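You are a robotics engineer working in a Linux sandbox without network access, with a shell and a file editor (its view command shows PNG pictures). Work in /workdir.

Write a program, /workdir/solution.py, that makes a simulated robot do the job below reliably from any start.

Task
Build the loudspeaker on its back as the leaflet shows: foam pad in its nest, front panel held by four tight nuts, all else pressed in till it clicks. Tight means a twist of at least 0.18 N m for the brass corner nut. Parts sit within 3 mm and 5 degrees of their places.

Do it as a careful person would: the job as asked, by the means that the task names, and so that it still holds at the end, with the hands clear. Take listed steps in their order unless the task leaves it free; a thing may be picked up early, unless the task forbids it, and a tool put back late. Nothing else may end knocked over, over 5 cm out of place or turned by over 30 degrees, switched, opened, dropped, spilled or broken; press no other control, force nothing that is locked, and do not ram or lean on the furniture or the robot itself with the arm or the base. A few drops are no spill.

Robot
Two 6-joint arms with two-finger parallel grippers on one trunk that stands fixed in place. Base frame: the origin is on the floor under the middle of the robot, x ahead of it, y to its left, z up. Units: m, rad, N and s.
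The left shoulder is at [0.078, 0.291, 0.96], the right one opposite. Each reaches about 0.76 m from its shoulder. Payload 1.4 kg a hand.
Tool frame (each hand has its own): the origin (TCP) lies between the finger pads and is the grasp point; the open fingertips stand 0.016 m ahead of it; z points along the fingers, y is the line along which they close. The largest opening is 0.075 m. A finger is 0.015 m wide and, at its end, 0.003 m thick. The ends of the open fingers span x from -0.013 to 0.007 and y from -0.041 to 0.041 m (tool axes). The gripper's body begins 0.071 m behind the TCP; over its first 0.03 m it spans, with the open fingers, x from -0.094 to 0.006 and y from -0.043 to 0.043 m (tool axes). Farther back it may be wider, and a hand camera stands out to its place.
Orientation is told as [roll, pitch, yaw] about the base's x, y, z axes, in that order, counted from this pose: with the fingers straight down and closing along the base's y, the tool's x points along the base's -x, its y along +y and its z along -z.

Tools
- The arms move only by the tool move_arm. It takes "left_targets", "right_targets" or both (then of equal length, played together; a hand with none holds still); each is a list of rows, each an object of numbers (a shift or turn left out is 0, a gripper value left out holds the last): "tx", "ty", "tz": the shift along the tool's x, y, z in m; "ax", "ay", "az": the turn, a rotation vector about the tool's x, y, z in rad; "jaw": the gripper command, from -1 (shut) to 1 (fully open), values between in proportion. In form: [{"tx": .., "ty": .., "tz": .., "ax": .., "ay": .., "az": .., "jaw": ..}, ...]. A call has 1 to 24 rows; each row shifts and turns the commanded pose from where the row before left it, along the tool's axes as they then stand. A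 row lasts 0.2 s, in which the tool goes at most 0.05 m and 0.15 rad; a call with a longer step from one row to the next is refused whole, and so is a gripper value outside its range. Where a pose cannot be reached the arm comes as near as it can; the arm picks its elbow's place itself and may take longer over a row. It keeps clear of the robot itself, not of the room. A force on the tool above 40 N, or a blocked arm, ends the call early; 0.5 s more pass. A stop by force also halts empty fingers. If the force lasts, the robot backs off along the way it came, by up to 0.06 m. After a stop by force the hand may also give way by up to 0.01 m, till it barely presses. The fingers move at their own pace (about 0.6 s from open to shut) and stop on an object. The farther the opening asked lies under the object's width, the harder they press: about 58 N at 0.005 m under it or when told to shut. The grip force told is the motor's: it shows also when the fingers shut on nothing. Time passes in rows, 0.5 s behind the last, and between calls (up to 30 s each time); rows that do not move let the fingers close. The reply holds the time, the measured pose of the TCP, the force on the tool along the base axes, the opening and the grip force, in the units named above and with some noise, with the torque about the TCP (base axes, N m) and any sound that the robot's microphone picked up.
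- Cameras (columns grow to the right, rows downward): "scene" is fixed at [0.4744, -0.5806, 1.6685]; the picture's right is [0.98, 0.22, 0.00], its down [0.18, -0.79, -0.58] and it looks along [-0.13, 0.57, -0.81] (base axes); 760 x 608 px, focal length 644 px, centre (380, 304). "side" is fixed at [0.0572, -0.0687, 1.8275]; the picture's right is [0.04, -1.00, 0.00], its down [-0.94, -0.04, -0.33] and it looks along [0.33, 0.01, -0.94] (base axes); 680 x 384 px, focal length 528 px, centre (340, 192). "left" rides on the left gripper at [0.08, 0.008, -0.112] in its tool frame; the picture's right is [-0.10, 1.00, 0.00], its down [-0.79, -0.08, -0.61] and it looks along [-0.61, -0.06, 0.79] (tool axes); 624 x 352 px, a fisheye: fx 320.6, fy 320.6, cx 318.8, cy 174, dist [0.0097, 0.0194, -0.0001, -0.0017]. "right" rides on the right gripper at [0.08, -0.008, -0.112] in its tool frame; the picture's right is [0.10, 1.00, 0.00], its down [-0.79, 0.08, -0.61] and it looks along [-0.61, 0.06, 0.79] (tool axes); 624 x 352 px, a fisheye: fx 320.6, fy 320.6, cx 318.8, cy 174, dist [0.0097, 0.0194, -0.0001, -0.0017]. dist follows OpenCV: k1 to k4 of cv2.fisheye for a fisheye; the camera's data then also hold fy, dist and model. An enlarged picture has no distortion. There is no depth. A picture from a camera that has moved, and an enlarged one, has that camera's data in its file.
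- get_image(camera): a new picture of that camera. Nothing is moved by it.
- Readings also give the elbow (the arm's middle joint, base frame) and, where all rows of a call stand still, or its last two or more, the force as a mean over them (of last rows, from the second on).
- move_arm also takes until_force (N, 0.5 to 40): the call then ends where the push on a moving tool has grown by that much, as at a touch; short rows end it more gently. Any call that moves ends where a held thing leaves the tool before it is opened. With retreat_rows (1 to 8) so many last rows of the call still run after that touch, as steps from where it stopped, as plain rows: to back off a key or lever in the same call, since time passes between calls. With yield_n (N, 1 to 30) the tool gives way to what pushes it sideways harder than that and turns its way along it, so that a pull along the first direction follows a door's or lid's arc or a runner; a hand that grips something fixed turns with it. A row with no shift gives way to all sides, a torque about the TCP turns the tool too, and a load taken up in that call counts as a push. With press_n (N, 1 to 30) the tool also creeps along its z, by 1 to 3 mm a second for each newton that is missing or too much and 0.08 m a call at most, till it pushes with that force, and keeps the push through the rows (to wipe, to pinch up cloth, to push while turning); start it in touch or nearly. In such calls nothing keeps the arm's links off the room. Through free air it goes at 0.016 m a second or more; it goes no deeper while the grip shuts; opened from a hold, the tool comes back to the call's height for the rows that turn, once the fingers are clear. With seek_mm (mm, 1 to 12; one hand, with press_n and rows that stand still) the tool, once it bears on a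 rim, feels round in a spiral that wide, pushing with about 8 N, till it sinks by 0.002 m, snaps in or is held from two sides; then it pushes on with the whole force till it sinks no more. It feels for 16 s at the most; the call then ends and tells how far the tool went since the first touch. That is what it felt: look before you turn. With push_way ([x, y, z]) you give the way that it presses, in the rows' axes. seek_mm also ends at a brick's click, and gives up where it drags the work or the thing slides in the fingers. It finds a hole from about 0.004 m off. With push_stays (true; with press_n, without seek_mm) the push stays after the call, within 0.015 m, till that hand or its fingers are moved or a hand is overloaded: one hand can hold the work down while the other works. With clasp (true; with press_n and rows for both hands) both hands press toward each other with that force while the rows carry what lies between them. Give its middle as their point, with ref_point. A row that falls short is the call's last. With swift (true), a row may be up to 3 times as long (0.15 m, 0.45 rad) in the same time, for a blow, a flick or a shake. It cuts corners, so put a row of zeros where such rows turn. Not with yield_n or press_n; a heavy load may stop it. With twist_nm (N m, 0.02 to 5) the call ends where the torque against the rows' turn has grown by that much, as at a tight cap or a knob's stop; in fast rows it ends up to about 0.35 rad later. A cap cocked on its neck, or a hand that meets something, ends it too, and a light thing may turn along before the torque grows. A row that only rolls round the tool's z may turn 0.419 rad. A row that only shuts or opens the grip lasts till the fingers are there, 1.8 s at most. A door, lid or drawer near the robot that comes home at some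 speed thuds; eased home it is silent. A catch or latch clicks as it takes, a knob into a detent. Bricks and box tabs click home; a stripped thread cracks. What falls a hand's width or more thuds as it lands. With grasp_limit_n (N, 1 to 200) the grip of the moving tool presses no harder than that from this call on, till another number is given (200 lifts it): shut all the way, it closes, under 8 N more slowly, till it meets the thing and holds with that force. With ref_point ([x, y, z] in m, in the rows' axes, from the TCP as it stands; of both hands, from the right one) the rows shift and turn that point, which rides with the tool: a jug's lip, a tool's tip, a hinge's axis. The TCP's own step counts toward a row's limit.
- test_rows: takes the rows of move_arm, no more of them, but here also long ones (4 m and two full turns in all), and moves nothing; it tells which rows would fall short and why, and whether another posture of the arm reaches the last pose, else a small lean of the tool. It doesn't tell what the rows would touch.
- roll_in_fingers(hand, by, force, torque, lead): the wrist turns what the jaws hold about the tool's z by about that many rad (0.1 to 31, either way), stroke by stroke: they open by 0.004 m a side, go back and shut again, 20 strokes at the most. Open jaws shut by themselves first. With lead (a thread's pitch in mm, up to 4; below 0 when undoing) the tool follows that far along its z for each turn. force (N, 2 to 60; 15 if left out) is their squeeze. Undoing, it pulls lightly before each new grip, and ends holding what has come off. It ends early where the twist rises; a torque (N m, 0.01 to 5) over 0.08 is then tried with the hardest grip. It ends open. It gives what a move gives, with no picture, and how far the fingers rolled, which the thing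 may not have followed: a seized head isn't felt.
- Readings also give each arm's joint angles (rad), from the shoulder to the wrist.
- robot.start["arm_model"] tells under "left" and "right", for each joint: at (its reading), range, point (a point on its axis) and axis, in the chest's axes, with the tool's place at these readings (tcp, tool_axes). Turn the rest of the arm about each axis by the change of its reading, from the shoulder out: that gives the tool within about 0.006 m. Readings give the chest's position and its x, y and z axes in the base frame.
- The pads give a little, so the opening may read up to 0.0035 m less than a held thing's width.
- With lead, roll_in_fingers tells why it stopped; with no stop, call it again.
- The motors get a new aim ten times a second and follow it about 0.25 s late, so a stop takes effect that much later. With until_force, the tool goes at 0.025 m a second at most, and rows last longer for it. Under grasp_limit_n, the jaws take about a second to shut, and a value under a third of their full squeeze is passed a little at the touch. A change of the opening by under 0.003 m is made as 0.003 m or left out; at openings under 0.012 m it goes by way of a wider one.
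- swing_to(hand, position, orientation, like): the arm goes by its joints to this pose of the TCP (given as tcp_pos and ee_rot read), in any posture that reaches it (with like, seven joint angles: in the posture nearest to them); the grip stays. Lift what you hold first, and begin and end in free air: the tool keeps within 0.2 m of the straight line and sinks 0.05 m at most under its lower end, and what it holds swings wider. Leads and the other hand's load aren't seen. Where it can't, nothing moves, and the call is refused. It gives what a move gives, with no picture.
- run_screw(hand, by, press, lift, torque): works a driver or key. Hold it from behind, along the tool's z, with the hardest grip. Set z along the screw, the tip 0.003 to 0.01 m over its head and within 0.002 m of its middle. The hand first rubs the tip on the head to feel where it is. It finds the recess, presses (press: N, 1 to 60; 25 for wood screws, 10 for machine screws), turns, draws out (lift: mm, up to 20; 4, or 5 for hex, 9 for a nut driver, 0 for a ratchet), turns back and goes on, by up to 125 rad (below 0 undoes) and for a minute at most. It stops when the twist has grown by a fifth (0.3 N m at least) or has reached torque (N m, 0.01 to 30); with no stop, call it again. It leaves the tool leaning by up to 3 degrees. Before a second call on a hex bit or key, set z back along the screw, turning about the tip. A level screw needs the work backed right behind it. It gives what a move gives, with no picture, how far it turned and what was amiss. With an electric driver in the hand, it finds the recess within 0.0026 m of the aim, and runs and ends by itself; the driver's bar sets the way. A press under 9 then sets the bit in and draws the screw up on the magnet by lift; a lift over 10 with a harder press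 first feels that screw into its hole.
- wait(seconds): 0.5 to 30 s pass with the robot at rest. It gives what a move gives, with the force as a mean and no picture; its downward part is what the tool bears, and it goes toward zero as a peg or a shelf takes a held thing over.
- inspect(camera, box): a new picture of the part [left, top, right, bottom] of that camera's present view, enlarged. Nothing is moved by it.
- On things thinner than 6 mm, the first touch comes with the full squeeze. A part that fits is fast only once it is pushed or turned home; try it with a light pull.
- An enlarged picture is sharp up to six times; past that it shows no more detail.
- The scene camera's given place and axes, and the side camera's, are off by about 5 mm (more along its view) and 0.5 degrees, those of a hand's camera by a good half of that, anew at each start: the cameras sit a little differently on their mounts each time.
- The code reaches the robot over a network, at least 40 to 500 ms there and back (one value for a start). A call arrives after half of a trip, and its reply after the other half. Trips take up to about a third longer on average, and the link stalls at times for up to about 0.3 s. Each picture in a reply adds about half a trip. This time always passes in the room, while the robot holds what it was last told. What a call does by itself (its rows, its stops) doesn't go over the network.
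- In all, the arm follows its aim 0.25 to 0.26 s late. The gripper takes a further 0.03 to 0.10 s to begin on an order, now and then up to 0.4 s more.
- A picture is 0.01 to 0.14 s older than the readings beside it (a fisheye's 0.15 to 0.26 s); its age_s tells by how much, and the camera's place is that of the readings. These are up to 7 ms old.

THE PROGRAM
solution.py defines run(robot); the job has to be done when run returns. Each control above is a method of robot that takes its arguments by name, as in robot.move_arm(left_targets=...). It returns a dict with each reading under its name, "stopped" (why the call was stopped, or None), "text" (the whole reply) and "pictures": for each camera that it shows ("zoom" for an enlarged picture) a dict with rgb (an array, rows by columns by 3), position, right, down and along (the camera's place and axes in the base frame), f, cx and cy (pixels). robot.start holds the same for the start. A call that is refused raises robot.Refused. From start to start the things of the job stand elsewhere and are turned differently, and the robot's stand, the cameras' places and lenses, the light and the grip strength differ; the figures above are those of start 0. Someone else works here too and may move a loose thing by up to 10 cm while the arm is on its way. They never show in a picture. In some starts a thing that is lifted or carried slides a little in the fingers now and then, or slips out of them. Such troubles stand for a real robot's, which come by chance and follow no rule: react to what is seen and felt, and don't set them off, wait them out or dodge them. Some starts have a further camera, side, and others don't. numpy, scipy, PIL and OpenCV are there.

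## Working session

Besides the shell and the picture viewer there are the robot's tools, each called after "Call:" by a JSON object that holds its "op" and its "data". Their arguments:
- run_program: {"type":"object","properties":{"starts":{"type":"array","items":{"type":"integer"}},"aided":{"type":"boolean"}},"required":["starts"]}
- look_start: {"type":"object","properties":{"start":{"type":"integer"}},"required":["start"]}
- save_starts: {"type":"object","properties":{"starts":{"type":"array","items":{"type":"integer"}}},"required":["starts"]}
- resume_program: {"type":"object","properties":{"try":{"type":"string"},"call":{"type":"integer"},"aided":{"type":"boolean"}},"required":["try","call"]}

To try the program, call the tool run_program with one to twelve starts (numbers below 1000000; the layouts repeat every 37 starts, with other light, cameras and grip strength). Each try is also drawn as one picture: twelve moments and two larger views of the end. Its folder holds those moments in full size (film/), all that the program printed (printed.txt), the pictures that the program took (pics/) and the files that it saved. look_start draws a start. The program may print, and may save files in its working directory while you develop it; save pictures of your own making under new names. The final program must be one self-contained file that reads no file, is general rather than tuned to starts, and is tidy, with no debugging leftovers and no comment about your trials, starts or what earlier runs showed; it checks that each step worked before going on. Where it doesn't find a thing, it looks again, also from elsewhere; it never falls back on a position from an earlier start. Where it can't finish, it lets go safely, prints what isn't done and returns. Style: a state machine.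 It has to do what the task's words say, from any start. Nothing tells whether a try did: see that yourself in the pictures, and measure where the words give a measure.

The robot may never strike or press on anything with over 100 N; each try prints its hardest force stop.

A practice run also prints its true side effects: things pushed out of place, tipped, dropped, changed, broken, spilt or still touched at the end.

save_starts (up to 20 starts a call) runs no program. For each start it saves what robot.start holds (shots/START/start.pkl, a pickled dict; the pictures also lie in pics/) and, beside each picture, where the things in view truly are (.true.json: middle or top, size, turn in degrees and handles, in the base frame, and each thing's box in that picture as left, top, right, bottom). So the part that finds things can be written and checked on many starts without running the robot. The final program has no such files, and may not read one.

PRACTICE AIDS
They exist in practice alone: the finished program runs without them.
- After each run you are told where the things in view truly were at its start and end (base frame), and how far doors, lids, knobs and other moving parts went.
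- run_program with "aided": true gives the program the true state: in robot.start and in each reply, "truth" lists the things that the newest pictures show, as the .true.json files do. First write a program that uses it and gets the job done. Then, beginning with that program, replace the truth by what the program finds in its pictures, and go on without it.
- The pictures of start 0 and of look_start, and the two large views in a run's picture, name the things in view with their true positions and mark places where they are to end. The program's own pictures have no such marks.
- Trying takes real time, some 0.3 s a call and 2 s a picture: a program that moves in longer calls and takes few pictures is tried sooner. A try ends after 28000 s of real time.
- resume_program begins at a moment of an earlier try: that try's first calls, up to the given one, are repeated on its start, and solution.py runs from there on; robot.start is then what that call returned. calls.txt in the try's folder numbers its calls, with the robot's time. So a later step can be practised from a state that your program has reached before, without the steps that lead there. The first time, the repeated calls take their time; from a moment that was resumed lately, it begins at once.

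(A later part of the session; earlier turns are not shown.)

```bash
cd /workdir; cat src/30_models.py src/50_scene.py
```

```text
# ---------------------------------------------------------------- the things of the job (mm)

CORNERS = [(1, 1), (1, -1), (-1, -1), (-1, 1)]
BOARD_THICKNESS, FLOOR, RIM, FACE, STUD_TOP = 10.5, 10.0, 84.0, 93.0, 105.0
STUDS = [(97 * i, 57 * j) for i, j in CORNERS]
HOLES = [(-36, 0, 43), (70, 0, 16.5), (37, 44, 12.4), (37, -44, 12.4)]
BOARD_HALF, PANEL_REST = (150, 380), (0, 178, 14)


def board_shape():
    """The work board with its pegs and the rails under the panel; the origin is on its top."""
    s = Shape().rect((-146.7, -377), (146.7, 377), 0)
    for y in (-215, -270):
        s.cylinder(-28, y, 7, 0, 16)
    for x, half in ((-82, 62), (16, 62), (102, 32)):
        s.box((x - 5, PANEL_REST[1] - half, 0), (x + 5, PANEL_REST[1] + half, PANEL_REST[2]))
    return s


def leaflet_shape():
    """What the hands keep off behind the board, where the leaflet leans back."""
    s = Shape()
    for x in range(153, 400, 15):
        s.box((x, -900, 0), (600, 900, np.clip(1.9 * (x - 140), 95, 275)))
    return s


def trunk_shape():
    s = Shape().box((-50, -460, 845), (150, 460, 885))
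    for y in (-300, 300):
        s.cylinder(60, y, 65, 885, 1050)
    return s


def cabinet_shape():
    s = Shape()
    s.rect((-109.8, -70), (109.8, 70), RIM).rect((-109.8, -70), (109.8, 70), 0).rect((-99.6, -59.6), (99.6, 59.6), RIM)
    s.box((-110, -70, 0), (110, 70, FLOOR)).circle(52, 16, FLOOR, 14.1).circle(52, -19, FLOOR, 7.6)
    for i in (1, -1):
        s.box((-109.8, 59.6 * i, 0), (109.8, 70 * i, RIM)).box((99.6 * i, -70, 0), (109.8 * i, 70, RIM))
    for i, j in CORNERS:
        s.line((109.8 * i, 70 * j, 0), (109.8 * i, 70 * j, RIM)).box((90 * i, 50 * j, 0), (100 * i, 60 * j, RIM))
        s.cylinder(97 * i, 57 * j, 3, RIM, STUD_TOP, "s")
        for grown in (0, 4):
            x, y, z = 52 + (22.8 + grown) * i, (35.7 + grown) * j, FLOOR + 6
            s.line((x, y, z), (x, 24.7 * j, z)).line((x, y, z), (52 + 11.8 * i, y, z))
    return s


def panel_shape():
    holes = HOLES + [(x, y, 3.25) for x, y in STUDS]
    s = Shape().box((-110, -70, 0), (110, 70, FACE - RIM), "t", holes)
    for x, y, r in holes:
        s.circle(x, y, FACE - RIM, r)
        if r > 10:
            s.circle(x, y, 0, r)
    return s


def crossover_shape():
    s = Shape().box((-22, -35, 0), (22, 35, 3.7), "tsb").box((-20, -31.6, 3.7), (-14.1, -2.1, 8.5), "t")
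    s.cylinder(0, 16, 14.1, 26, 28, "tb").cylinder(0, 16, 13.5, 5.7, 26, "s").cylinder(0, 16, 14.1, 3.7, 5.7)
    return s.cylinder(0, -19, 11, 3.7, 10, "tTs", 8.5)


def capacitor_shape():
    return Shape().cylinder(0, 0, 8, 0.6, 31.4, "s").cylinder(0, 0, 7.3, 0, 32, "tb")


def foam_shape():
    return Shape().box((-40.2, -25, 2), (40.2, 25, 24.2), "tsb").box((-37, -22, 0), (37, 22, 26))


def nut_shape():
    return Shape().cylinder(0, 0, 11.2, 0, 11, "tsbT", 3.3)


def tube_shape():
    s = Shape().cylinder(0, 0, 10.9, 0, 1.5, "bB", 9.4).cylinder(0, 0, 12.05, 1.5, 30, "s", 9.5)
    return s.cylinder(0, 0, 15, 30, 39, "tsbT", 9.5)


def tweeter_shape():
    s = Shape().cylinder(0, 0, 15, 0, 16, "sb").cylinder(0, 0, 22, 16, 24.2, "tsb")
    return s.circle(0, 0, 25.4, 11).cylinder(0, 0, 7, 24.2, 31)


def woofer_shape():
    s = Shape().cylinder(0, 0, 25.7, 0, 14, "sb").cylinder(0, 0, 28, 14, 30).cylinder(0, 0, 40, 34, 41)
    s.cylinder(0, 0, 50, 41.3, 44.3, "tbT", 41).circle(0, 0, 42, 34.4)
    return s.cylinder(0, 0, 11, 41.3, 55, "s").cylinder(0, 0, 7, 55, 64)


def ring_shape():
    return Shape().cylinder(0, 0, 51, 0, 9, "tbTB", 42)


# A finger's cut at several depths: tool z, x of its slanting edge, thickness.
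FINGER = np.array([(16, -7.5, 3), (2, -17, 5), (-11, -28, 7), (-25, -43, 12.5), (-38, -57, 18), (-58, -85, 28),
                   (-72, -95, 30)])


def finger_shape():
    """The outline of the open fingers as their own camera sees it, in tool axes."""
    outline = np.array([(-39.3, 39.4, -22.3), (-23, 37.8, -7), (-12.8, 37.5, 5.2), (-6.2, 37.5, 13.4), (6.5, 37.5, 16),
                        (6.5, 40.5, 16), (7, 42.6, 2.1), (7.5, 44.5, -11.1), (7.5, 50.2, -25.4), (7.5, 55.9, -38.6)])
    s = Shape()
    for points in (outline, outline * [1, -1, 1]):
            s.line(a, b)
    return s


def hand_hulls(opening, spare):
    """Convex pieces that hold the fingers and the gripper's body, in tool axes, grown by `spare` mm."""
    pieces = [[(x, side * (opening * 500 + y), z + spare * (z > 15)) for z, back, thick in pair
               for x in (back - spare, 7.5 + spare) for y in (-spare, thick + spare)]
              for side in (1, -1) for pair in zip(FINGER, FINGER[1:])]
    pieces.append([(x, y, z) for x in (-97, 10) for y in (-48, 48) for z in (-68 + spare, -100)])
    return [np.array(piece) * MM for piece in pieces]


def hand_points(opening):
    """Points all over the hand and its camera, closest together at the fingertips, in tool axes."""
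    points = []
    for z in (16, 12, 7, 1, -6, -14, -23, -34, -46, -58, -70):
        back, thick = (np.interp(-z, -FINGER[:, 0], FINGER[:, k]) for k in (1, 2))
        xs = np.linspace(back, 7, 3 + int(-back / 20))
        ys = (0, thick) if thick < 12 else (0, thick / 2, thick)
        points += [(x, side * (opening * 500 + y), z) for x in xs for y in ys for side in (1, -1)]
    points += [(x, y, -69) for x in np.linspace(-96, 9, 7) for y in np.linspace(-45, 45, 5)]
    points += [(x, y, z) for x, y in [(-96, -45), (-96, 0), (-96, 45), (10, -45), (10, 0), (10, 45)] for z in (-85, -103)]
    points += [p + (-44, 0, z) for p in 42 * around(8) for z in (-135, -175, -215)]
    points += [(x, y, z) for x in (62, 82, 102) for y in (-26, 0, 26) for z in (-95, -135)]
    points += [(x, y, -118) for x in (15, 38) for y in (-14, 14)]
    return np.array(points) * MM


# ---------------------------------------------------------------- what stands where, and how to hold it

Grasps = namedtuple("Grasps", "G width cost")
Press = namedtuple("Press", "point opening")
PAD_POINTS = [(-1, 6), (-1, 10), (2, 12), (-4, 12)]
FINGERTIP = np.array([6.5, 0, 16]) * MM


def pinches(points, headings, leans, banks, width, cost=0.0, lowest=None):
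    """Tool poses that put a point of the pads on a point of the part; `lowest` bounds the fingertips from below."""
    rows = np.array([(*p, h, lean, bank, *pad) for p in points for h in headings for lean in leans for bank in banks
                     for pad in PAD_POINTS], float)
    R = leaning(*(rows[:, 3:6].T * DEG))
    pad = np.c_[rows[:, 6], np.zeros(len(rows)), rows[:, 7]]
    p = rows[:, :3] - np.einsum("nij,nj->ni", R, pad)
    cost = cost + 0.06 * (rows[:, 7] - 6) + (rows[:, 5] / 14) ** 2
    keep = np.ones(len(rows), bool)
    if lowest is not None:
        tips = np.array([(x, y * (width / 2 + 3), z) for x, z in ((-6.5, 14), (6.5, 16)) for y in (1, -1)])
        keep = (p[:, 2:] + R[:, 2] @ tips.T).min(1) >= lowest
    return Grasps(pose(R, p * MM)[keep], np.full(keep.sum(), width * MM), cost[keep])


def joined(*grasps):
    return Grasps(*(np.concatenate(column) for column in zip(*grasps)))


class Kind:
    """A sort of part. Lengths go in as mm.

    turns: it looks the same after 1/turns of a turn about its axis (0: after any turn)
    entry: how far above its seat it first meets it;  short: how far above its seat it is let go
    lying: the tilt of its axis when it lies on its side;  press: where and how fingertips can press it home
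    """

    def __init__(self, name, shape, turns, grasps=None, entry=0.0, short=0.0, lying=0.0, weight=0.0, grip=200.0,
                 clicks=True, press=None):
        self.name, self.shape, self.turns, self.grasps = name, shape, turns, grasps
        self.entry, self.short, self.lying = entry * MM, short * MM, lying * DEG
        self.weight, self.grip, self.clicks = weight, grip, clicks
        self.press = press and Press(np.array(press[0]) * MM, press[1] * MM)
        self.corners = shape.corners()
        self.middle = np.array([0, 0, self.corners[:, 2].max() / 2])
        self.reach = np.linalg.norm(self.corners[:, :2], axis=1).max()
        self.size = np.linalg.norm(self.corners - self.middle, axis=1).max()
        self.skin = np.vstack([self.corners] + [grid(*np.linspace(a[:2], b[:2], 9).T, a[2:])
                                                for solid, a, b, _ in shape.solids if solid == "box"])

    def spins(self):
        count = self.turns or 24
        return spin(np.arange(count) * 2 * np.pi / count)


def make_kinds():
    leans, banks, any_lean = range(-20, 51, 5), (-10, 0, 10), range(-135, 136, 5)

    def on_axis(heights, width, leans=leans, **options):
        return pinches([(0, 0, z) for z in heights], (0,), leans, (0,), width, **options)

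    web = np.degrees(np.arctan2(44, 73))
    panel = joined(
        pinches([(30, 0, 5)], (90, -90), leans, banks, 46.5, lowest=-7),
        pinches([(-36, 56.5, 5), (-36, -56.5, 5)], (0, 180), leans, banks, 27, 0.8, lowest=-7),
        pinches([(-94.5, 0, 5)], (90, -90), leans, banks, 31, 3.0, lowest=-7),
        *(pinches([(13.6, 29.9 * j, 5)], (web * j + 90, web * j - 90), leans, banks, 30, 0.4, lowest=-7) for j in (1, -1)))
    crossover = pinches([(0, 16, 21)], range(0, 360, 10), leans, (0,), 28, lowest=11)
    foam = pinches([(x, 0, 17) for x in (-12, 0, 12)], (0, 180), leans, banks, 50, lowest=8)
    tube = joined(on_axis((10, 16), 24, any_lean), on_axis((34,), 30, any_lean))
    ring = pinches([(0, 46.5 * j, z) for j in (1, -1) for z in (6.5, 8)], (0,), leans, banks, 9, lowest=2)
    return {kind.name: kind for kind in (
        Kind("cabinet", cabinet_shape(), 1),
        Kind("crossover", crossover_shape(), 1, crossover, entry=6, weight=0.8, press=((0, 9, 28), 0)),
        Kind("capacitor", capacitor_shape(), 0, on_axis((10, 16, 21, 26), 16, any_lean), entry=6.3, lying=90,
             press=((0, 0, 32), 0)),
        Kind("foam", foam_shape(), 2, foam, entry=7, grip=6, clicks=False, press=((0, 0, 26), 25)),
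        Kind("panel", panel_shape(), 1, panel, entry=STUD_TOP - RIM, weight=2.5, clicks=False, press=((25, 0, 9), 40)),
        Kind("nut", nut_shape(), 0, on_axis((7, 9), 22.5, lowest=2), entry=STUD_TOP - FACE, short=6, weight=0.3, grip=30,
             clicks=False),
        Kind("tube", tube_shape(), 0, tube, entry=30, short=12, lying=84.3, grip=30, press=((0, 0, 39), 21.5)),
        Kind("tweeter", tweeter_shape(), 0, on_axis((21, 23), 44, lowest=17), entry=15, weight=1.0, press=((0, 0, 25), 32)),
        Kind("woofer", woofer_shape(), 0, on_axis((51, 54), 22, lowest=45.5), entry=41.3, weight=4.5, press=((0, 0, 65), 0)),
        Kind("ring", ring_shape(), 0, ring, entry=1, press=((46.5, 0, 9), 0)))}


# The leaflet's steps in their order: a kind of part and its seat in the cabinet (mm).
LEAFLET = ([("crossover", (52, 0, FLOOR)), ("capacitor", (52, -19, 13.7)), ("foam", (-45, 0, FLOOR)), ("panel", (0, 0, RIM))]
           + [("nut", (*STUDS[i], FACE)) for i in (2, 0, 3, 1)] + [("tube", (37, y, 63)) for y in (-44, 44)]
           + [("tweeter", (70, 0, 78)), ("woofer", (-36, 0, 51.7)), ("ring", (-36, 0, 96))])


class Thing:
    """A part on the table. `seated`: it has gone into the cabinet; `up`: the evidence that its top end is truly its top."""

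    def __init__(self, kind, T, seated=False):
        self.kind, self.T, self.seated, self.up = kind, T, seated, 0.0

    @property
    def part(self):
        return self.kind.shape, self.T

    @property
    def middle(self):
        return moved(self.T, self.kind.middle)

    def flip(self):
        self.T, self.up = self.T @ shift(self.kind.middle) @ pose(turn(X * np.pi)) @ shift(-self.kind.middle), -self.up


class Relief:
    """The heights of everything on the table, to tell how clear of it a hand is."""
    ORIGIN, SIZE, MARGINS = np.array([-0.05, -0.8]), (1000, 1600), (0, 2, 4, 7, 12, 18)

    def __init__(self, board, parts, surroundings=True):
        top = board[2, 3]
        self.ground = np.full(self.SIZE, top - BOARD_THICKNESS * MM, np.float32)
        self.stamp(self.ground, Shape().box((*BOARD_HALF, -10), (-BOARD_HALF[0], -BOARD_HALF[1], 0)), board)
        heights = np.full(self.SIZE, top - 0.1, np.float32)
        for shape, T in parts + [(leaflet_shape(), board), (trunk_shape(), np.eye(4))] * surroundings:
            self.stamp(heights, shape, T)
        self.layers = [heights]
        for inner, outer in zip(self.MARGINS, self.MARGINS[1:]):
            disc = cv2.getStructuringElement(cv2.MORPH_ELLIPSE, (2 * (outer - inner) + 1,) * 2)
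            self.layers.append(cv2.dilate(self.layers[-1], disc))

    def cells(self, points):
        return np.clip(((points[..., :2] - self.ORIGIN) / MM + 0.5).astype(int), 0, np.array(self.SIZE) - 1)

    def stamp(self, heights, shape, T):
        for corners, holes in shape.hulls():
            corners = moved(T, corners)
            cells = self.cells(corners)
            low, high = cells.min(0), cells.max(0) + 1
            mask = np.zeros(high - low, np.uint8)
            cv2.fillConvexPoly(mask, cv2.convexHull((cells - low)[:, ::-1].astype(np.int32)), 1)
            for x, y, r in holes if abs(T[2, 2]) > 0.99 else ():
                centre = self.cells(moved(T, [x, y, 0])) - low
                cv2.circle(mask, (int(centre[1]), int(centre[0])), int(r / MM), 0, -1)
            patch = heights[low[0]:high[0], low[1]:high[1]]
            patch[mask > 0] = np.maximum(patch[mask > 0], corners[:, 2].max())

    def height(self, points, layer=0):
        i, j = np.moveaxis(self.cells(np.asarray(points)), -1, 0)
        return np.maximum(self.ground[i, j], self.layers[layer][i, j])

    def clearance(self, poses, points):
        """For each pose: how far the points stay from the things, and how far above the table or board."""
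        world = points @ np.swapaxes(poses[:, :3, :3], 1, 2) + poses[:, None, :3, 3]
        cells, z = self.cells(world), world[..., 2]
        index = cells[..., 0] * self.SIZE[1] + cells[..., 1]
        clear = np.full(z.shape, -1.0)
        for margin, layer in zip(self.MARGINS, self.layers):
            clear = np.maximum(clear, np.minimum(z - layer.ravel()[index], (margin + 0.5) * MM))
        return clear.min(1), (z - self.ground.ravel()[index]).min(1)


class Scene:
    def __init__(self, kinds, board):
        self.kinds, self.board, self.board_shape = kinds, board, board_shape()
        self.cabinet = Thing(kinds["cabinet"], board, seated=True)
        self.panel = Thing(kinds["panel"], board @ shift(np.array(PANEL_REST) * MM))
        self.things = [self.cabinet, self.panel]

    def loose(self, name):
        return [thing for thing in self.things if thing.kind.name == name and not thing.seated]

    @property
    def assembly(self):
        return [thing for thing in self.things if thing.seated]

    def move_assembly(self, T):
        """Sets the cabinet, with all that is in it, level on the board at about T."""
        move = shift(T[0, 3], T[1, 3], self.board[2, 3]) @ spin(yaw_of(T)) @ inv(self.cabinet.T)
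        for thing in self.assembly:
            thing.T = move @ thing.T

    def parts(self, *without):
        return [thing.part for thing in self.things if thing not in without] + [(self.board_shape, self.board)]

    def relief(self, *without):
        return Relief(self.board, self.parts(*without))

    def ground(self, points, kind=None):
        """The height of the surface that a part would rest on at each point."""
        surfaces = [(self.board, BOARD_HALF, 0)]
        if kind is self.panel.kind:
            surfaces += [(self.board, BOARD_HALF, PANEL_REST[2]), (self.cabinet.T, (110, 70), RIM)]
        elif kind is not self.cabinet.kind:
            surfaces += [(self.cabinet.T, (110, 70), FLOOR), (self.panel.T, (110, 70), FACE - RIM)]
        height = np.full(np.shape(points)[:-1], self.board[2, 3] - BOARD_THICKNESS * MM)
        for T, half, top in surfaces:
            over = (np.abs(moved(inv(T), points)[..., :2]) < np.array(half) * MM).all(-1)
            height = np.where(over, np.maximum(height, T[2, 3] + top * MM), height)
        return height

    def dropped(self, kind, T, tilted=False):
        """The part lowered till it rests on the ground under its middle or, if tilted, under any corner."""
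        corners = moved(T, kind.corners)
        return shift(0, 0, (self.ground(corners if tilted else moved(T, kind.middle), kind) - corners[:, 2]).max()) @ T
```

```bash
cd /workdir; cat src/55_find.py src/60_plan.py
```

```text
# ---------------------------------------------------------------- finding things in pictures

BINS, UNSEEN = 8, 0.25
# Colours as log(red / green) and log(blue / green), with their spread.
GREY, BLUE, DARK_GREEN = (0.02, -0.03, 0.11), (-0.4, 0.55, 0.3), (-0.85, -0.6, 0.3)
BRASS, YELLOW, PALE_YELLOW = (0.17, -0.85, 0.28), (0.12, -0.9, 0.17), (0.07, -0.59, 0.12)
GLARE, WOOD, GROUND = (0.02, -0.2, 0.14), (0.25, -0.5, 0.25), [(-0.27, -0.28, 0.12), (0.42, -0.65, 0.2)]
# What a part shows, however it is turned: rings (radius and height in mm) and the colours to be seen there.
LOOKS = {"crossover": [(19, 4, [DARK_GREEN, GREY]), (10, 4, [DARK_GREEN, GREY]), (26, 4, [DARK_GREEN])],
         "capacitor": [(3, 8, [BLUE])], "foam": [(17, 22, [PALE_YELLOW])], "panel": [(60, 23, [GREY])],
         "nut": [(7, 10, [BRASS, PALE_YELLOW, GLARE])], "tube": [(7, 14, [GREY])], "tweeter": [(16, 20, [GREY])],
         "woofer": [(25, 42, [YELLOW]), (45, 44, [GREY])], "ring": [(46.5, 8, [GREY])],
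         "cabinet": [(45, 10, [WOOD, GREY])]}


def hue(rgb):
    rgb = rgb.astype(np.float32) + 6
    return np.log(rgb[..., [0, 2]] / rgb[..., [1]])


def edge_field(view):
    """For each direction and pixel: how plainly an edge with that normal passes within a pixel."""
    image = view.level(1)
    gx, gy = (cv2.Sobel(image, cv2.CV_32F, *order) / 4 for order in ((1, 0), (0, 1)))
    xx, yy, xy = (gx * gx).sum(2), (gy * gy).sum(2), (gx * gy).sum(2)
    contrast = (xx + yy) / (cv2.blur(np.linalg.norm(image, axis=2), (5, 5)) + 60) ** 2
    strength, angle = contrast / (contrast + 0.1 ** 2), np.arctan2(2 * xy, xx - yy) / 2
    field = np.array([strength * np.cos(angle - k * np.pi / BINS) ** 12 for k in range(BINS)], np.float32)
    for layer in field:
        layer[:] = np.maximum(layer - cv2.blur(layer, (9, 9)) / 2, 0)
        layer[:] = cv2.GaussianBlur(cv2.dilate(layer, np.ones((3, 3))), (0, 0), 1)
    field[:, view.free == 0] = field[:, [0, -1]] = field[:, :, [0, -1]] = UNSEEN
    return field


def agreement(view, field, parts, offsets, blockers=(), spacing=5):
    """How well the parts' outlines lie on edges, for each offset of the parts."""
    points, tangents = outlines(view, parts, spacing)
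    seen = clear_of(view.eye, points, parts, blockers)
    if seen.sum() < 8:
        return np.full(len(offsets), UNSEEN)
    points, tangents = points[seen], tangents[seen]
    dx, dy = (view.project(points + 1e-4 * tangents) - view.project(points)).T
    bins = np.round(np.arctan2(dx, -dy) / np.pi * BINS).astype(int) % BINS
    a, b = (((points - view.eye) @ view.T[:3, :3]).T.astype(np.float32), (offsets @ view.T[:3, :3]).T.astype(np.float32))
    scale = np.float32(view.f) / np.maximum(a[2] + b[2][:, None], 0.01)
    u, v = (np.clip((a[k] + b[k][:, None]) * scale + np.float32(view.centre[k] + 0.5), 0, field.shape[2 - k] - 1).astype(int)
            for k in (0, 1))
    return field[bins, v, u].mean(1)


def find_board(views, kinds):
    """The pose of the board with the cabinet and the panel on it, and how well it fits the best view."""
    def parts(T):
        return [(board_shape(), T), (kinds["cabinet"].shape, T), (kinds["panel"].shape, T @ shift(np.array(PANEL_REST) * MM))]

    middle, best = np.array([0.43, 0, 0.77]), (0.0, None)
    offsets = grid(np.arange(-0.2, 0.2, 0.01), np.arange(-0.22, 0.22, 0.01), (-0.04, -0.02, 0, 0.02, 0.04))
    for view in views:
        small = view.cut(middle, 0.7, 0.005)
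        field = edge_field(small)
        turned = [shift(middle) @ spin(yaw * DEG) for yaw in range(-24, 25, 3)]
        worth = np.array([agreement(small, field, parts(T), offsets, spacing=6) for T in turned])
        for _ in range(3):
            i, j = np.unravel_index(worth.argmax(), worth.shape)
            worth[:, np.linalg.norm(offsets - offsets[j], axis=1) < 0.045] = 0
            T = shift(offsets[j]) @ turned[i]
            found = fit([view], parts(T), T[:3, 3], spreads(np.diag([0.008, 0.008, 0.015]), np.diag([0.007, 0.007, 0.03])))
            T = found.move @ T
            if found.count > 100 and found.score > best[0]:
                best = found.score, shift(T[:3, 3]) @ spin(yaw_of(T))
        view.blurred.clear()
    return best


def likeness(views, kind, spots, blockers):
    """For each spot: how plainly the views show the part's colours there, with the board's or the table's round about."""
    total, seen = np.zeros(len(spots)), np.full(len(spots), 0.5)
    rings = LOOKS[kind.name] + [(kind.reach / MM + 16, 0, GROUND)]
    for view in views:
        index = np.flatnonzero(unhidden(view, spots + rings[0][1] * MM * Z, [], blockers))
        colours, worth = hue(cv2.GaussianBlur(view.rgb, (0, 0), 1)), []
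        for radius, height, hues in rings:
            like = np.max([np.exp(-0.5 * ((colours - np.float32(h[:2])) ** 2).sum(2) / h[2] ** 2) for h in hues], 0)
            pixels = view.project(spots[index, None] + (radius * around(8) + height * Z) * MM)
            u, v = np.moveaxis(np.clip(pixels + 0.5, 0, np.array(like.shape[::-1]) - 1).astype(int), -1, 0)
            worth.append(like[v, u].mean(1))
        total[index] += np.prod(worth[:-1], 0) ** (1 / len(worth[:-1])) * np.minimum(worth[-1] / 0.5, 1)
        seen[index] += 1
    return total / seen


def rests(kind, tilted):
    """The ways in which a part may rest, turned about its middle."""
    count = int(2 * np.pi * np.linalg.norm(kind.corners - kind.middle, axis=1).max() / 0.006)
    yaws = spin(np.arange(count) * 2 * np.pi / count)
    standing = yaws[:count // kind.turns + 1] if kind.turns else yaws[:1]
    if tilted:
        tilts = [pose(turn(axis * angle * DEG)) for axis in around(8) for angle in ((18,) if kind.turns else (18, 38))]
        poses = [tilt @ T for tilt in tilts for T in standing]
        lying = (kind.lying - 18 * DEG, kind.lying + 18 * DEG)
    else:
        poses, lying = list(standing) + [pose(turn(X * np.pi))] * (kind.name == "tube"), (kind.lying,)
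    if kind.lying:
        poses += [T @ pose(turn(Y * angle)) for T in yaws for angle in lying]
    return [T @ shift(-kind.middle) for T in poses]


Sighting = namedtuple("Sighting", "T score")


def refine(views, kind, T, blockers, size, lift=0.0007, tilt=0.01):
    """Fits a part near a pose, within about these spreads."""
    middle = moved(T, kind.middle)
    twists = spreads(np.diag([size, size, lift]), np.diag([tilt, tilt, min(size / kind.reach, 0.15)]))
    found = fit([view.cut(middle, kind.size + 4 * size + 0.004) for view in views], [(kind.shape, T)], middle, twists, blockers)
    return Sighting(found.move @ T, found.score if found.count > 20 else 0.0)


def locate(views, scene, kind, spot, radius, blockers, enough=0.6):
    """The best pose of a part that rests near a spot, however it is turned."""
    small = [view.cut(spot + 0.015 * Z, kind.size + radius + 0.006, 0.0008) for view in views]
    fields = [edge_field(view) for view in small]
    steps = np.arange(-radius, radius + 1e-4, 0.002)
    offsets, best = grid(steps, steps), Sighting(None, 0.0)
    for tilted in (False, True):
        poses = [scene.dropped(kind, shift(spot) @ T, tilted) for T in rests(kind, tilted)]
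        worth = np.array([sum(agreement(view, field, [(kind.shape, T)], offsets, blockers)
                              for view, field in zip(small, fields)) for T in poses])
        for i in np.argsort(-worth.max(1))[:3]:
            T = scene.dropped(kind, shift(offsets[worth[i].argmax()]) @ poses[i], tilted)
            level = refine(views, kind, T, blockers, 0.002)
            loose = refine(views, kind, level.T, blockers, 0.002, 0.004, 0.15)
            best = max(best, level, loose._replace(score=loose.score - 0.04), key=lambda found: found.score)
        if best.score > enough:
            break
    return best


def best_views(views, spot, blockers, count):
    """The views from different places that show most of the surroundings of a spot, the sharpest first."""
    points, chosen = spot + 0.012 * Z + 0.022 * around(8), []
    worth = [unhidden(view, points, [], blockers).mean() ** 3 * min(view.f / np.linalg.norm(view.eye - spot), 2000)
             * unit(view.eye - spot)[2] for view in views]
    for i in np.argsort(worth)[::-1]:
        if worth[i] > 100 and all(np.linalg.norm(views[i].eye - other.eye) > 0.03 for other in chosen):
            chosen.append(views[i])
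    return chosen[:count]


def search(views, scene, kind, wanted, others):
    """Looks all over the table for so many parts of a kind; the likeliest come first."""
    blockers = [thing.part for thing in others]
    spots = moved(scene.board, grid(np.arange(-0.26, 0.148, 0.005), np.arange(-0.56, 0.56, 0.005)))
    spots[:, 2] = scene.ground(spots, kind)
    spots = spots[Relief(scene.board, blockers, surroundings=False).height(spots, 3) < spots[:, 2] + 0.003]
    colour, found = likeness(views, kind, spots, blockers), []
    unsearched = colour.copy()
    for _ in range(3 * wanted + 3):
        spot = spots[unsearched.argmax()]
        chosen = best_views(views, spot, blockers, 3)
        if unsearched.max() < max(0.08, 0.3 * colour.max()):
            break
        unsearched[np.linalg.norm(spots - spot, axis=1) < max(0.02, kind.reach / 2)] = 0
        T, score = locate(chosen, scene, kind, spot, 0.012, blockers, 0.35) if chosen else (None, 0)
        if score > 0.25:
            under = np.linalg.norm((spots - moved(T, kind.middle))[:, :2], axis=1) < 0.007
            found.append(Sighting(T, (score + colour[under].max(initial=0)) / 2))
    kept = []
    for sighting in sorted(found, key=lambda s: -s.score):
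        if all(np.linalg.norm(moved(sighting.T, kind.middle) - moved(other.T, kind.middle)) > 0.018 for other in kept):
            kept.append(sighting)
    return kept


# ---------------------------------------------------------------- planning

SPARE_OPENINGS = (0.022, 0.011)
REGRASP_COST, PICK_LIFT, HOVER = 4.0, 0.035, 0.012
Stand = namedtuple("Stand", "T opening")
Move = namedtuple("Move", "cost arm G width pick place")
Stroke = namedtuple("Stroke", "arm lean bank first last")


def awkwardness(arm, relief, poses, opening, lift, floor=0.0015):
    """What it costs to have the hand at each pose: infinite where it cannot be, or cannot come straight down."""
    cost = np.full(len(poses), np.inf)
    allowed = poses[:, 2, 2] < -0.45
    for T in arm.barred:
        allowed &= ((np.linalg.norm((poses - T)[:, :3, 3], axis=1) > 0.05)
                    | (np.linalg.norm((poses - T)[:, :3, :3], axis=(1, 2)) > 0.5))
    index = np.flatnonzero(allowed)
    if len(index):
        room = np.minimum(*(arm.calibration.rough_joints(shift(0, 0, up) @ poses[index])[1] for up in (0, lift)))
        index, room = index[room > 0.04], room[room > 0.04]
    if len(index):
        clear, above = relief.clearance(poses[index], hand_points(opening))
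        lean = np.arccos(np.minimum(-poses[index, 2, 2], 1))
        cost[index] = np.where((clear > 0.0018) & (above > floor),
                               (0.005 / np.maximum(clear, 1e-4)) ** 2 + 0.1 / room + (lean / 0.6) ** 2, np.inf)
    return cost


def stands(arm, relief, kind, grasps, T, lift):
    """For each grasp of a part at T: the least cost, with the hand's pose and opening at that cost."""
    poses = T @ kind.spins()[None] @ grasps.G[:, None]
    cost, opening = np.full(poses.shape[:2], np.inf), np.zeros(poses.shape[:2])
    skew = np.abs(poses[..., 2, 1])
    for width in np.unique(grasps.width):
        for extra, spare in enumerate(SPARE_OPENINGS):
            rows = (grasps.width == width)[:, None] & (skew < 0.4) & (cost > 1.5)
            wide = min(width + spare, MAX_OPENING)
            now = awkwardness(arm, relief, poses[rows], wide, lift) + 0.6 * extra + (skew[rows] / 0.3) ** 2
            opening[rows] = np.where(now < cost[rows], wide, opening[rows])
            cost[rows] = np.minimum(now, cost[rows])
    best = np.arange(len(cost)), cost.argmin(1)
    return cost[best], poses[best], opening[best]


def lifted(arm, q, rise):
    """The joints with the hand higher: straight up as far as the arm reaches, then by the shoulder alone."""
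    T = arm.chain.links(q)[0]
    rises = np.linspace(rise, 0, 9)
    straight = rises[np.argmax(np.r_[arm.chain.solve(shift(np.outer(rises[:-1], Z)) @ T)[1] > 0.02, True])]
    q = arm.chain.exact(shift(0, 0, straight) @ T) if straight else q.copy()
    q[LIFT] += (rise - straight) / arm.chain.jacobian(q)[1][2, LIFT]
    return q


def route(arm, relief, goal, points):
    """Three legs of joint aims that lead to the goal: up, across and down, as low as is safe."""
    ends = arm.q, goal
    heights = [arm.calibration.true(q, STILL)[2, 3] for q in ends]
    for level in np.arange(min(heights), 1.14, 0.015):
        rises = [max(level - z, 0) for z in heights]
        tops = [lifted(arm, q, rise) for q, rise in zip(ends, rises)]
        line = np.linspace(*tops, 3 + int(np.abs(tops[1] - tops[0]).max() / 0.04))
        poses = np.array([arm.calibration.true(q, STILL) for q in line]) @ arm.grip_frame
        clear, above = relief.clearance(poses, points)
        far = np.linalg.norm(poses[-1, :3, 3] - poses[0, :3, 3]) + 0.1 * np.abs(tops[1] - tops[0]).max()
        if clear.min() > np.clip(0.25 * far, 0.004, 0.018) and above.min() > np.clip(0.5 * far, 0.004, 0.045):
            up, down = ([lifted(arm, q, rise * part) for part in (0, 0.25, 0.5, 0.75, 1)] if rise else []
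                        for q, rise in zip(ends, rises))
            return up[1:], [tops[1]], down[-2::-1]
    raise Trouble("no free way for the hand")


def viewpoint(scene, arms, point, far=1.0, facing=None):
    """An arm and a pose from which its camera shows a point well; with `facing`, from about that side."""
    R = leaning(*(grid(range(0, 360, 15), range(-10, 46, 9))[:, :2].T * DEG))
    poses = np.vstack([pose(R, point - R @ np.array(place) * far * MM)
                       for place in ((0, 0, 55), (15, 0, 80), (30, 0, 115), (30, 0, 160))])
    relief, blockers, options = scene.relief(), [scene.cabinet.part, scene.panel.part, (trunk_shape(), np.eye(4))], []
    for arm in arms:
        eyes = poses[:, :3, :3] @ arm.eye + poses[:, :3, 3]
        towards = unit(eyes - point)
        cost = (awkwardness(arm, relief, poses, MAX_OPENING, 0, 0.025) + 25 * np.linalg.norm(eyes - point, axis=1)
                + np.linalg.norm(arm.chain.base - point) + (-4 * towards[:, 2] if facing is None else -9 * towards @ facing))
        index = np.flatnonzero(np.isfinite(cost))
        index = index[relief.clearance(poses[index], hand_points(MAX_OPENING))[0] > 0.012]
        for i in index[np.argsort(cost[index])][:150]:
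            hidden = 1 - clear_of(eyes[i], point + 0.018 * around(6), [], blockers).mean()
            options.append((cost[i] + 12 * hidden, arm, poses[i]))
    if not options:
        raise Trouble("no place to look from")
    return min(options, key=lambda option: option[0])[1:]


def resting(kind, spot, heading=None):
    """The pose of a part that stands on the spot, or lies there with its top end towards the heading."""
    if heading is None:
        return shift(spot)
    T = spin(heading) @ pose(turn(Y * kind.lying)) @ shift(-kind.middle)
    return shift(spot - Z * moved(T, kind.corners)[:, 2].min()) @ T


def free_spots(scene, relief, arms, room):
    """Level places with room to set a part down, a few handy ones for each arm and for both."""
    spots = moved(scene.board, grid(range(-130, 131, 10), range(-360, 361, 10)) * MM)
    rings = np.vstack([r * around(12) for r in np.arange(0, 0.075, 0.008)])
    level = np.abs(relief.height(spots[:, None] + rings, 1) - spots[:, 2:]) < 0.002
    free = np.where(level, 0.08, np.linalg.norm(rings, axis=1)).min(1)
    spots, free = spots[free > room], free[free > room]
    reach = np.array([np.linalg.norm((spots - arm.chain.base)[:, :2], axis=1) for arm in arms])
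    chosen = []
    for worth in [free - 0.4 * np.abs(r - 0.33) for r in reach for _ in range(2)] + [0.5 * free - reach.max(0)] * 3:
        for other in chosen:
            worth = np.where(np.linalg.norm(spots - other, axis=1) < 0.04, -np.inf, worth)
        if len(worth) and np.isfinite(worth.max()):
            chosen.append(spots[worth.argmax()])
    return chosen


def plan_move(scene, arms, thing, seat):
    """The first move of the cheapest way to bring a part to its seat, and whether that move ends there.

    The part is set down in between if need be. Without a seat it is only put out of the way.
    """
    kind, relief = thing.kind, scene.relief(thing)

    def table(T, up=PICK_LIFT, relief=relief):
        return [stands(arm, relief, kind, kind.grasps, T, up) for arm in arms]

    def best(a, b):
        options = []
        for arm, here, there in zip(arms, a, b):
            cost = here[0] + there[0] + kind.grasps.cost
            g = cost.argmin()
            options.append(Move(cost[g], arm, kind.grasps.G[g], kind.grasps.width[g],
                                Stand(here[1][g], here[2][g]), Stand(there[1][g], there[2][g])))
        return min(options, key=lambda move: move.cost)

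    start, total, first, final = table(thing.T, relief=scene.relief()), np.inf, None, True
    if seat is not None:
        goal = table(shift(0, 0, kind.short) @ seat, kind.entry - kind.short + HOVER)
        first = best(start, goal)
        total = first.cost
    if total > 3 * REGRASP_COST:
        spots = free_spots(scene, scene.relief(), arms, kind.reach + 0.008)
        stops = [table(resting(kind, spot)) for spot in spots]
        onward = [REGRASP_COST + (0 if seat is None else best(stop, goal).cost) for stop in stops]
        for attempt in range(3):
            for stop, rest in zip(stops, onward):
                move = best(start, stop)
                if move.cost + rest < total:
                    total, first, final = move.cost + rest, move, False
            if total < (5 + 2 * attempt) * REGRASP_COST or attempt == 2:
                break
            headings = list(np.arange(8) * 45 * DEG) if kind.lying and attempt else []
            between = [table(resting(kind, spot, heading)) for spot in spots for heading in [None] + headings]
            onward = [min((best(stop, later).cost + rest + REGRASP_COST for later, rest in zip(stops, onward)), default=np.inf)
                      for stop in between]
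            stops = between
    if not np.isfinite(total):
        raise NoWay(f"no way to take the {kind.name} to its place")
    return first, final


def plan_press(scene, arms, thing):
    """An arm and the pose in which its fingertips stand on a part to press it home."""
    kind = thing.kind
    R = leaning(*(grid(range(0, 360, 10), range(0, 51, 5))[:, :2].T * DEG))
    points = moved(thing.T, kind.spins()[::3, :3, :3] @ kind.press.point)
    poses, relief = np.vstack([pose(R, point - R @ FINGERTIP) for point in points]), scene.relief(thing)
    costs = [awkwardness(arm, relief, poses, kind.press.opening, 0.02) for arm in arms]
    arm, cost = min(zip(arms, costs), key=lambda option: option[1].min())
    if not np.isfinite(cost.min()):
        raise Trouble(f"no way to press the {kind.name}")
    return arm, poses[cost.argmin()]


NUT_OPENING = 0.05


def on_nut(stroke, base, heading):
    """The hand's pose at a nut whose underside has its middle at `base`."""
    R = leaning(heading, stroke.lean, stroke.bank)
    pad = np.array([np.interp(stroke.lean, (0, 0.7), (0, 1.5)), 0, 11]) * MM
    tips = FINGERTIP - pad + np.outer((1, -1), Y) * 0.014
    return pose(R, base + Z * (0.003 - (R[..., 2, :] @ tips.T).min()) - R @ pad)


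def plan_stroke(scene, arms, nut):
    """The arm, the slant of the hand and the range of headings that turn a nut farthest at one go."""
    relief, options = scene.relief(nut), []
    for arm in arms:
        towards = nut.T[:3, 3] - arm.chain.base
        headings = np.arctan2(towards[1], towards[0]) + np.arange(150, -151, -5) * DEG
        for lean, bank, _ in grid(range(0, 46, 5), (0, -10, 10)):
            stroke = Stroke(arm, lean * DEG, bank * DEG, 0, 0)
            poses = on_nut(stroke, nut.T[:3, 3], headings)
            fine = np.isfinite(awkwardness(arm, relief, poses, NUT_OPENING, 0.015, 0))
            fine &= arm.calibration.rough_joints(poses)[1] > 0.1
            bounds = np.flatnonzero(np.diff(np.r_[0, fine, 0])).reshape(-1, 2)
            for first, end in bounds:
                span = min(headings[first] - headings[end - 1], 210 * DEG)
                middle = (headings[first] + headings[end - 1]) / 2
                options.append((span * (1 - lean / 130 - abs(bank) / 30),
                                stroke._replace(first=middle + span / 2, last=middle - span / 2)))
    worth, stroke = max(options, key=lambda option: option[0], default=(0, None))
    if worth < 10 * DEG:
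        raise Trouble("no way to turn the nut")
    return stroke
```

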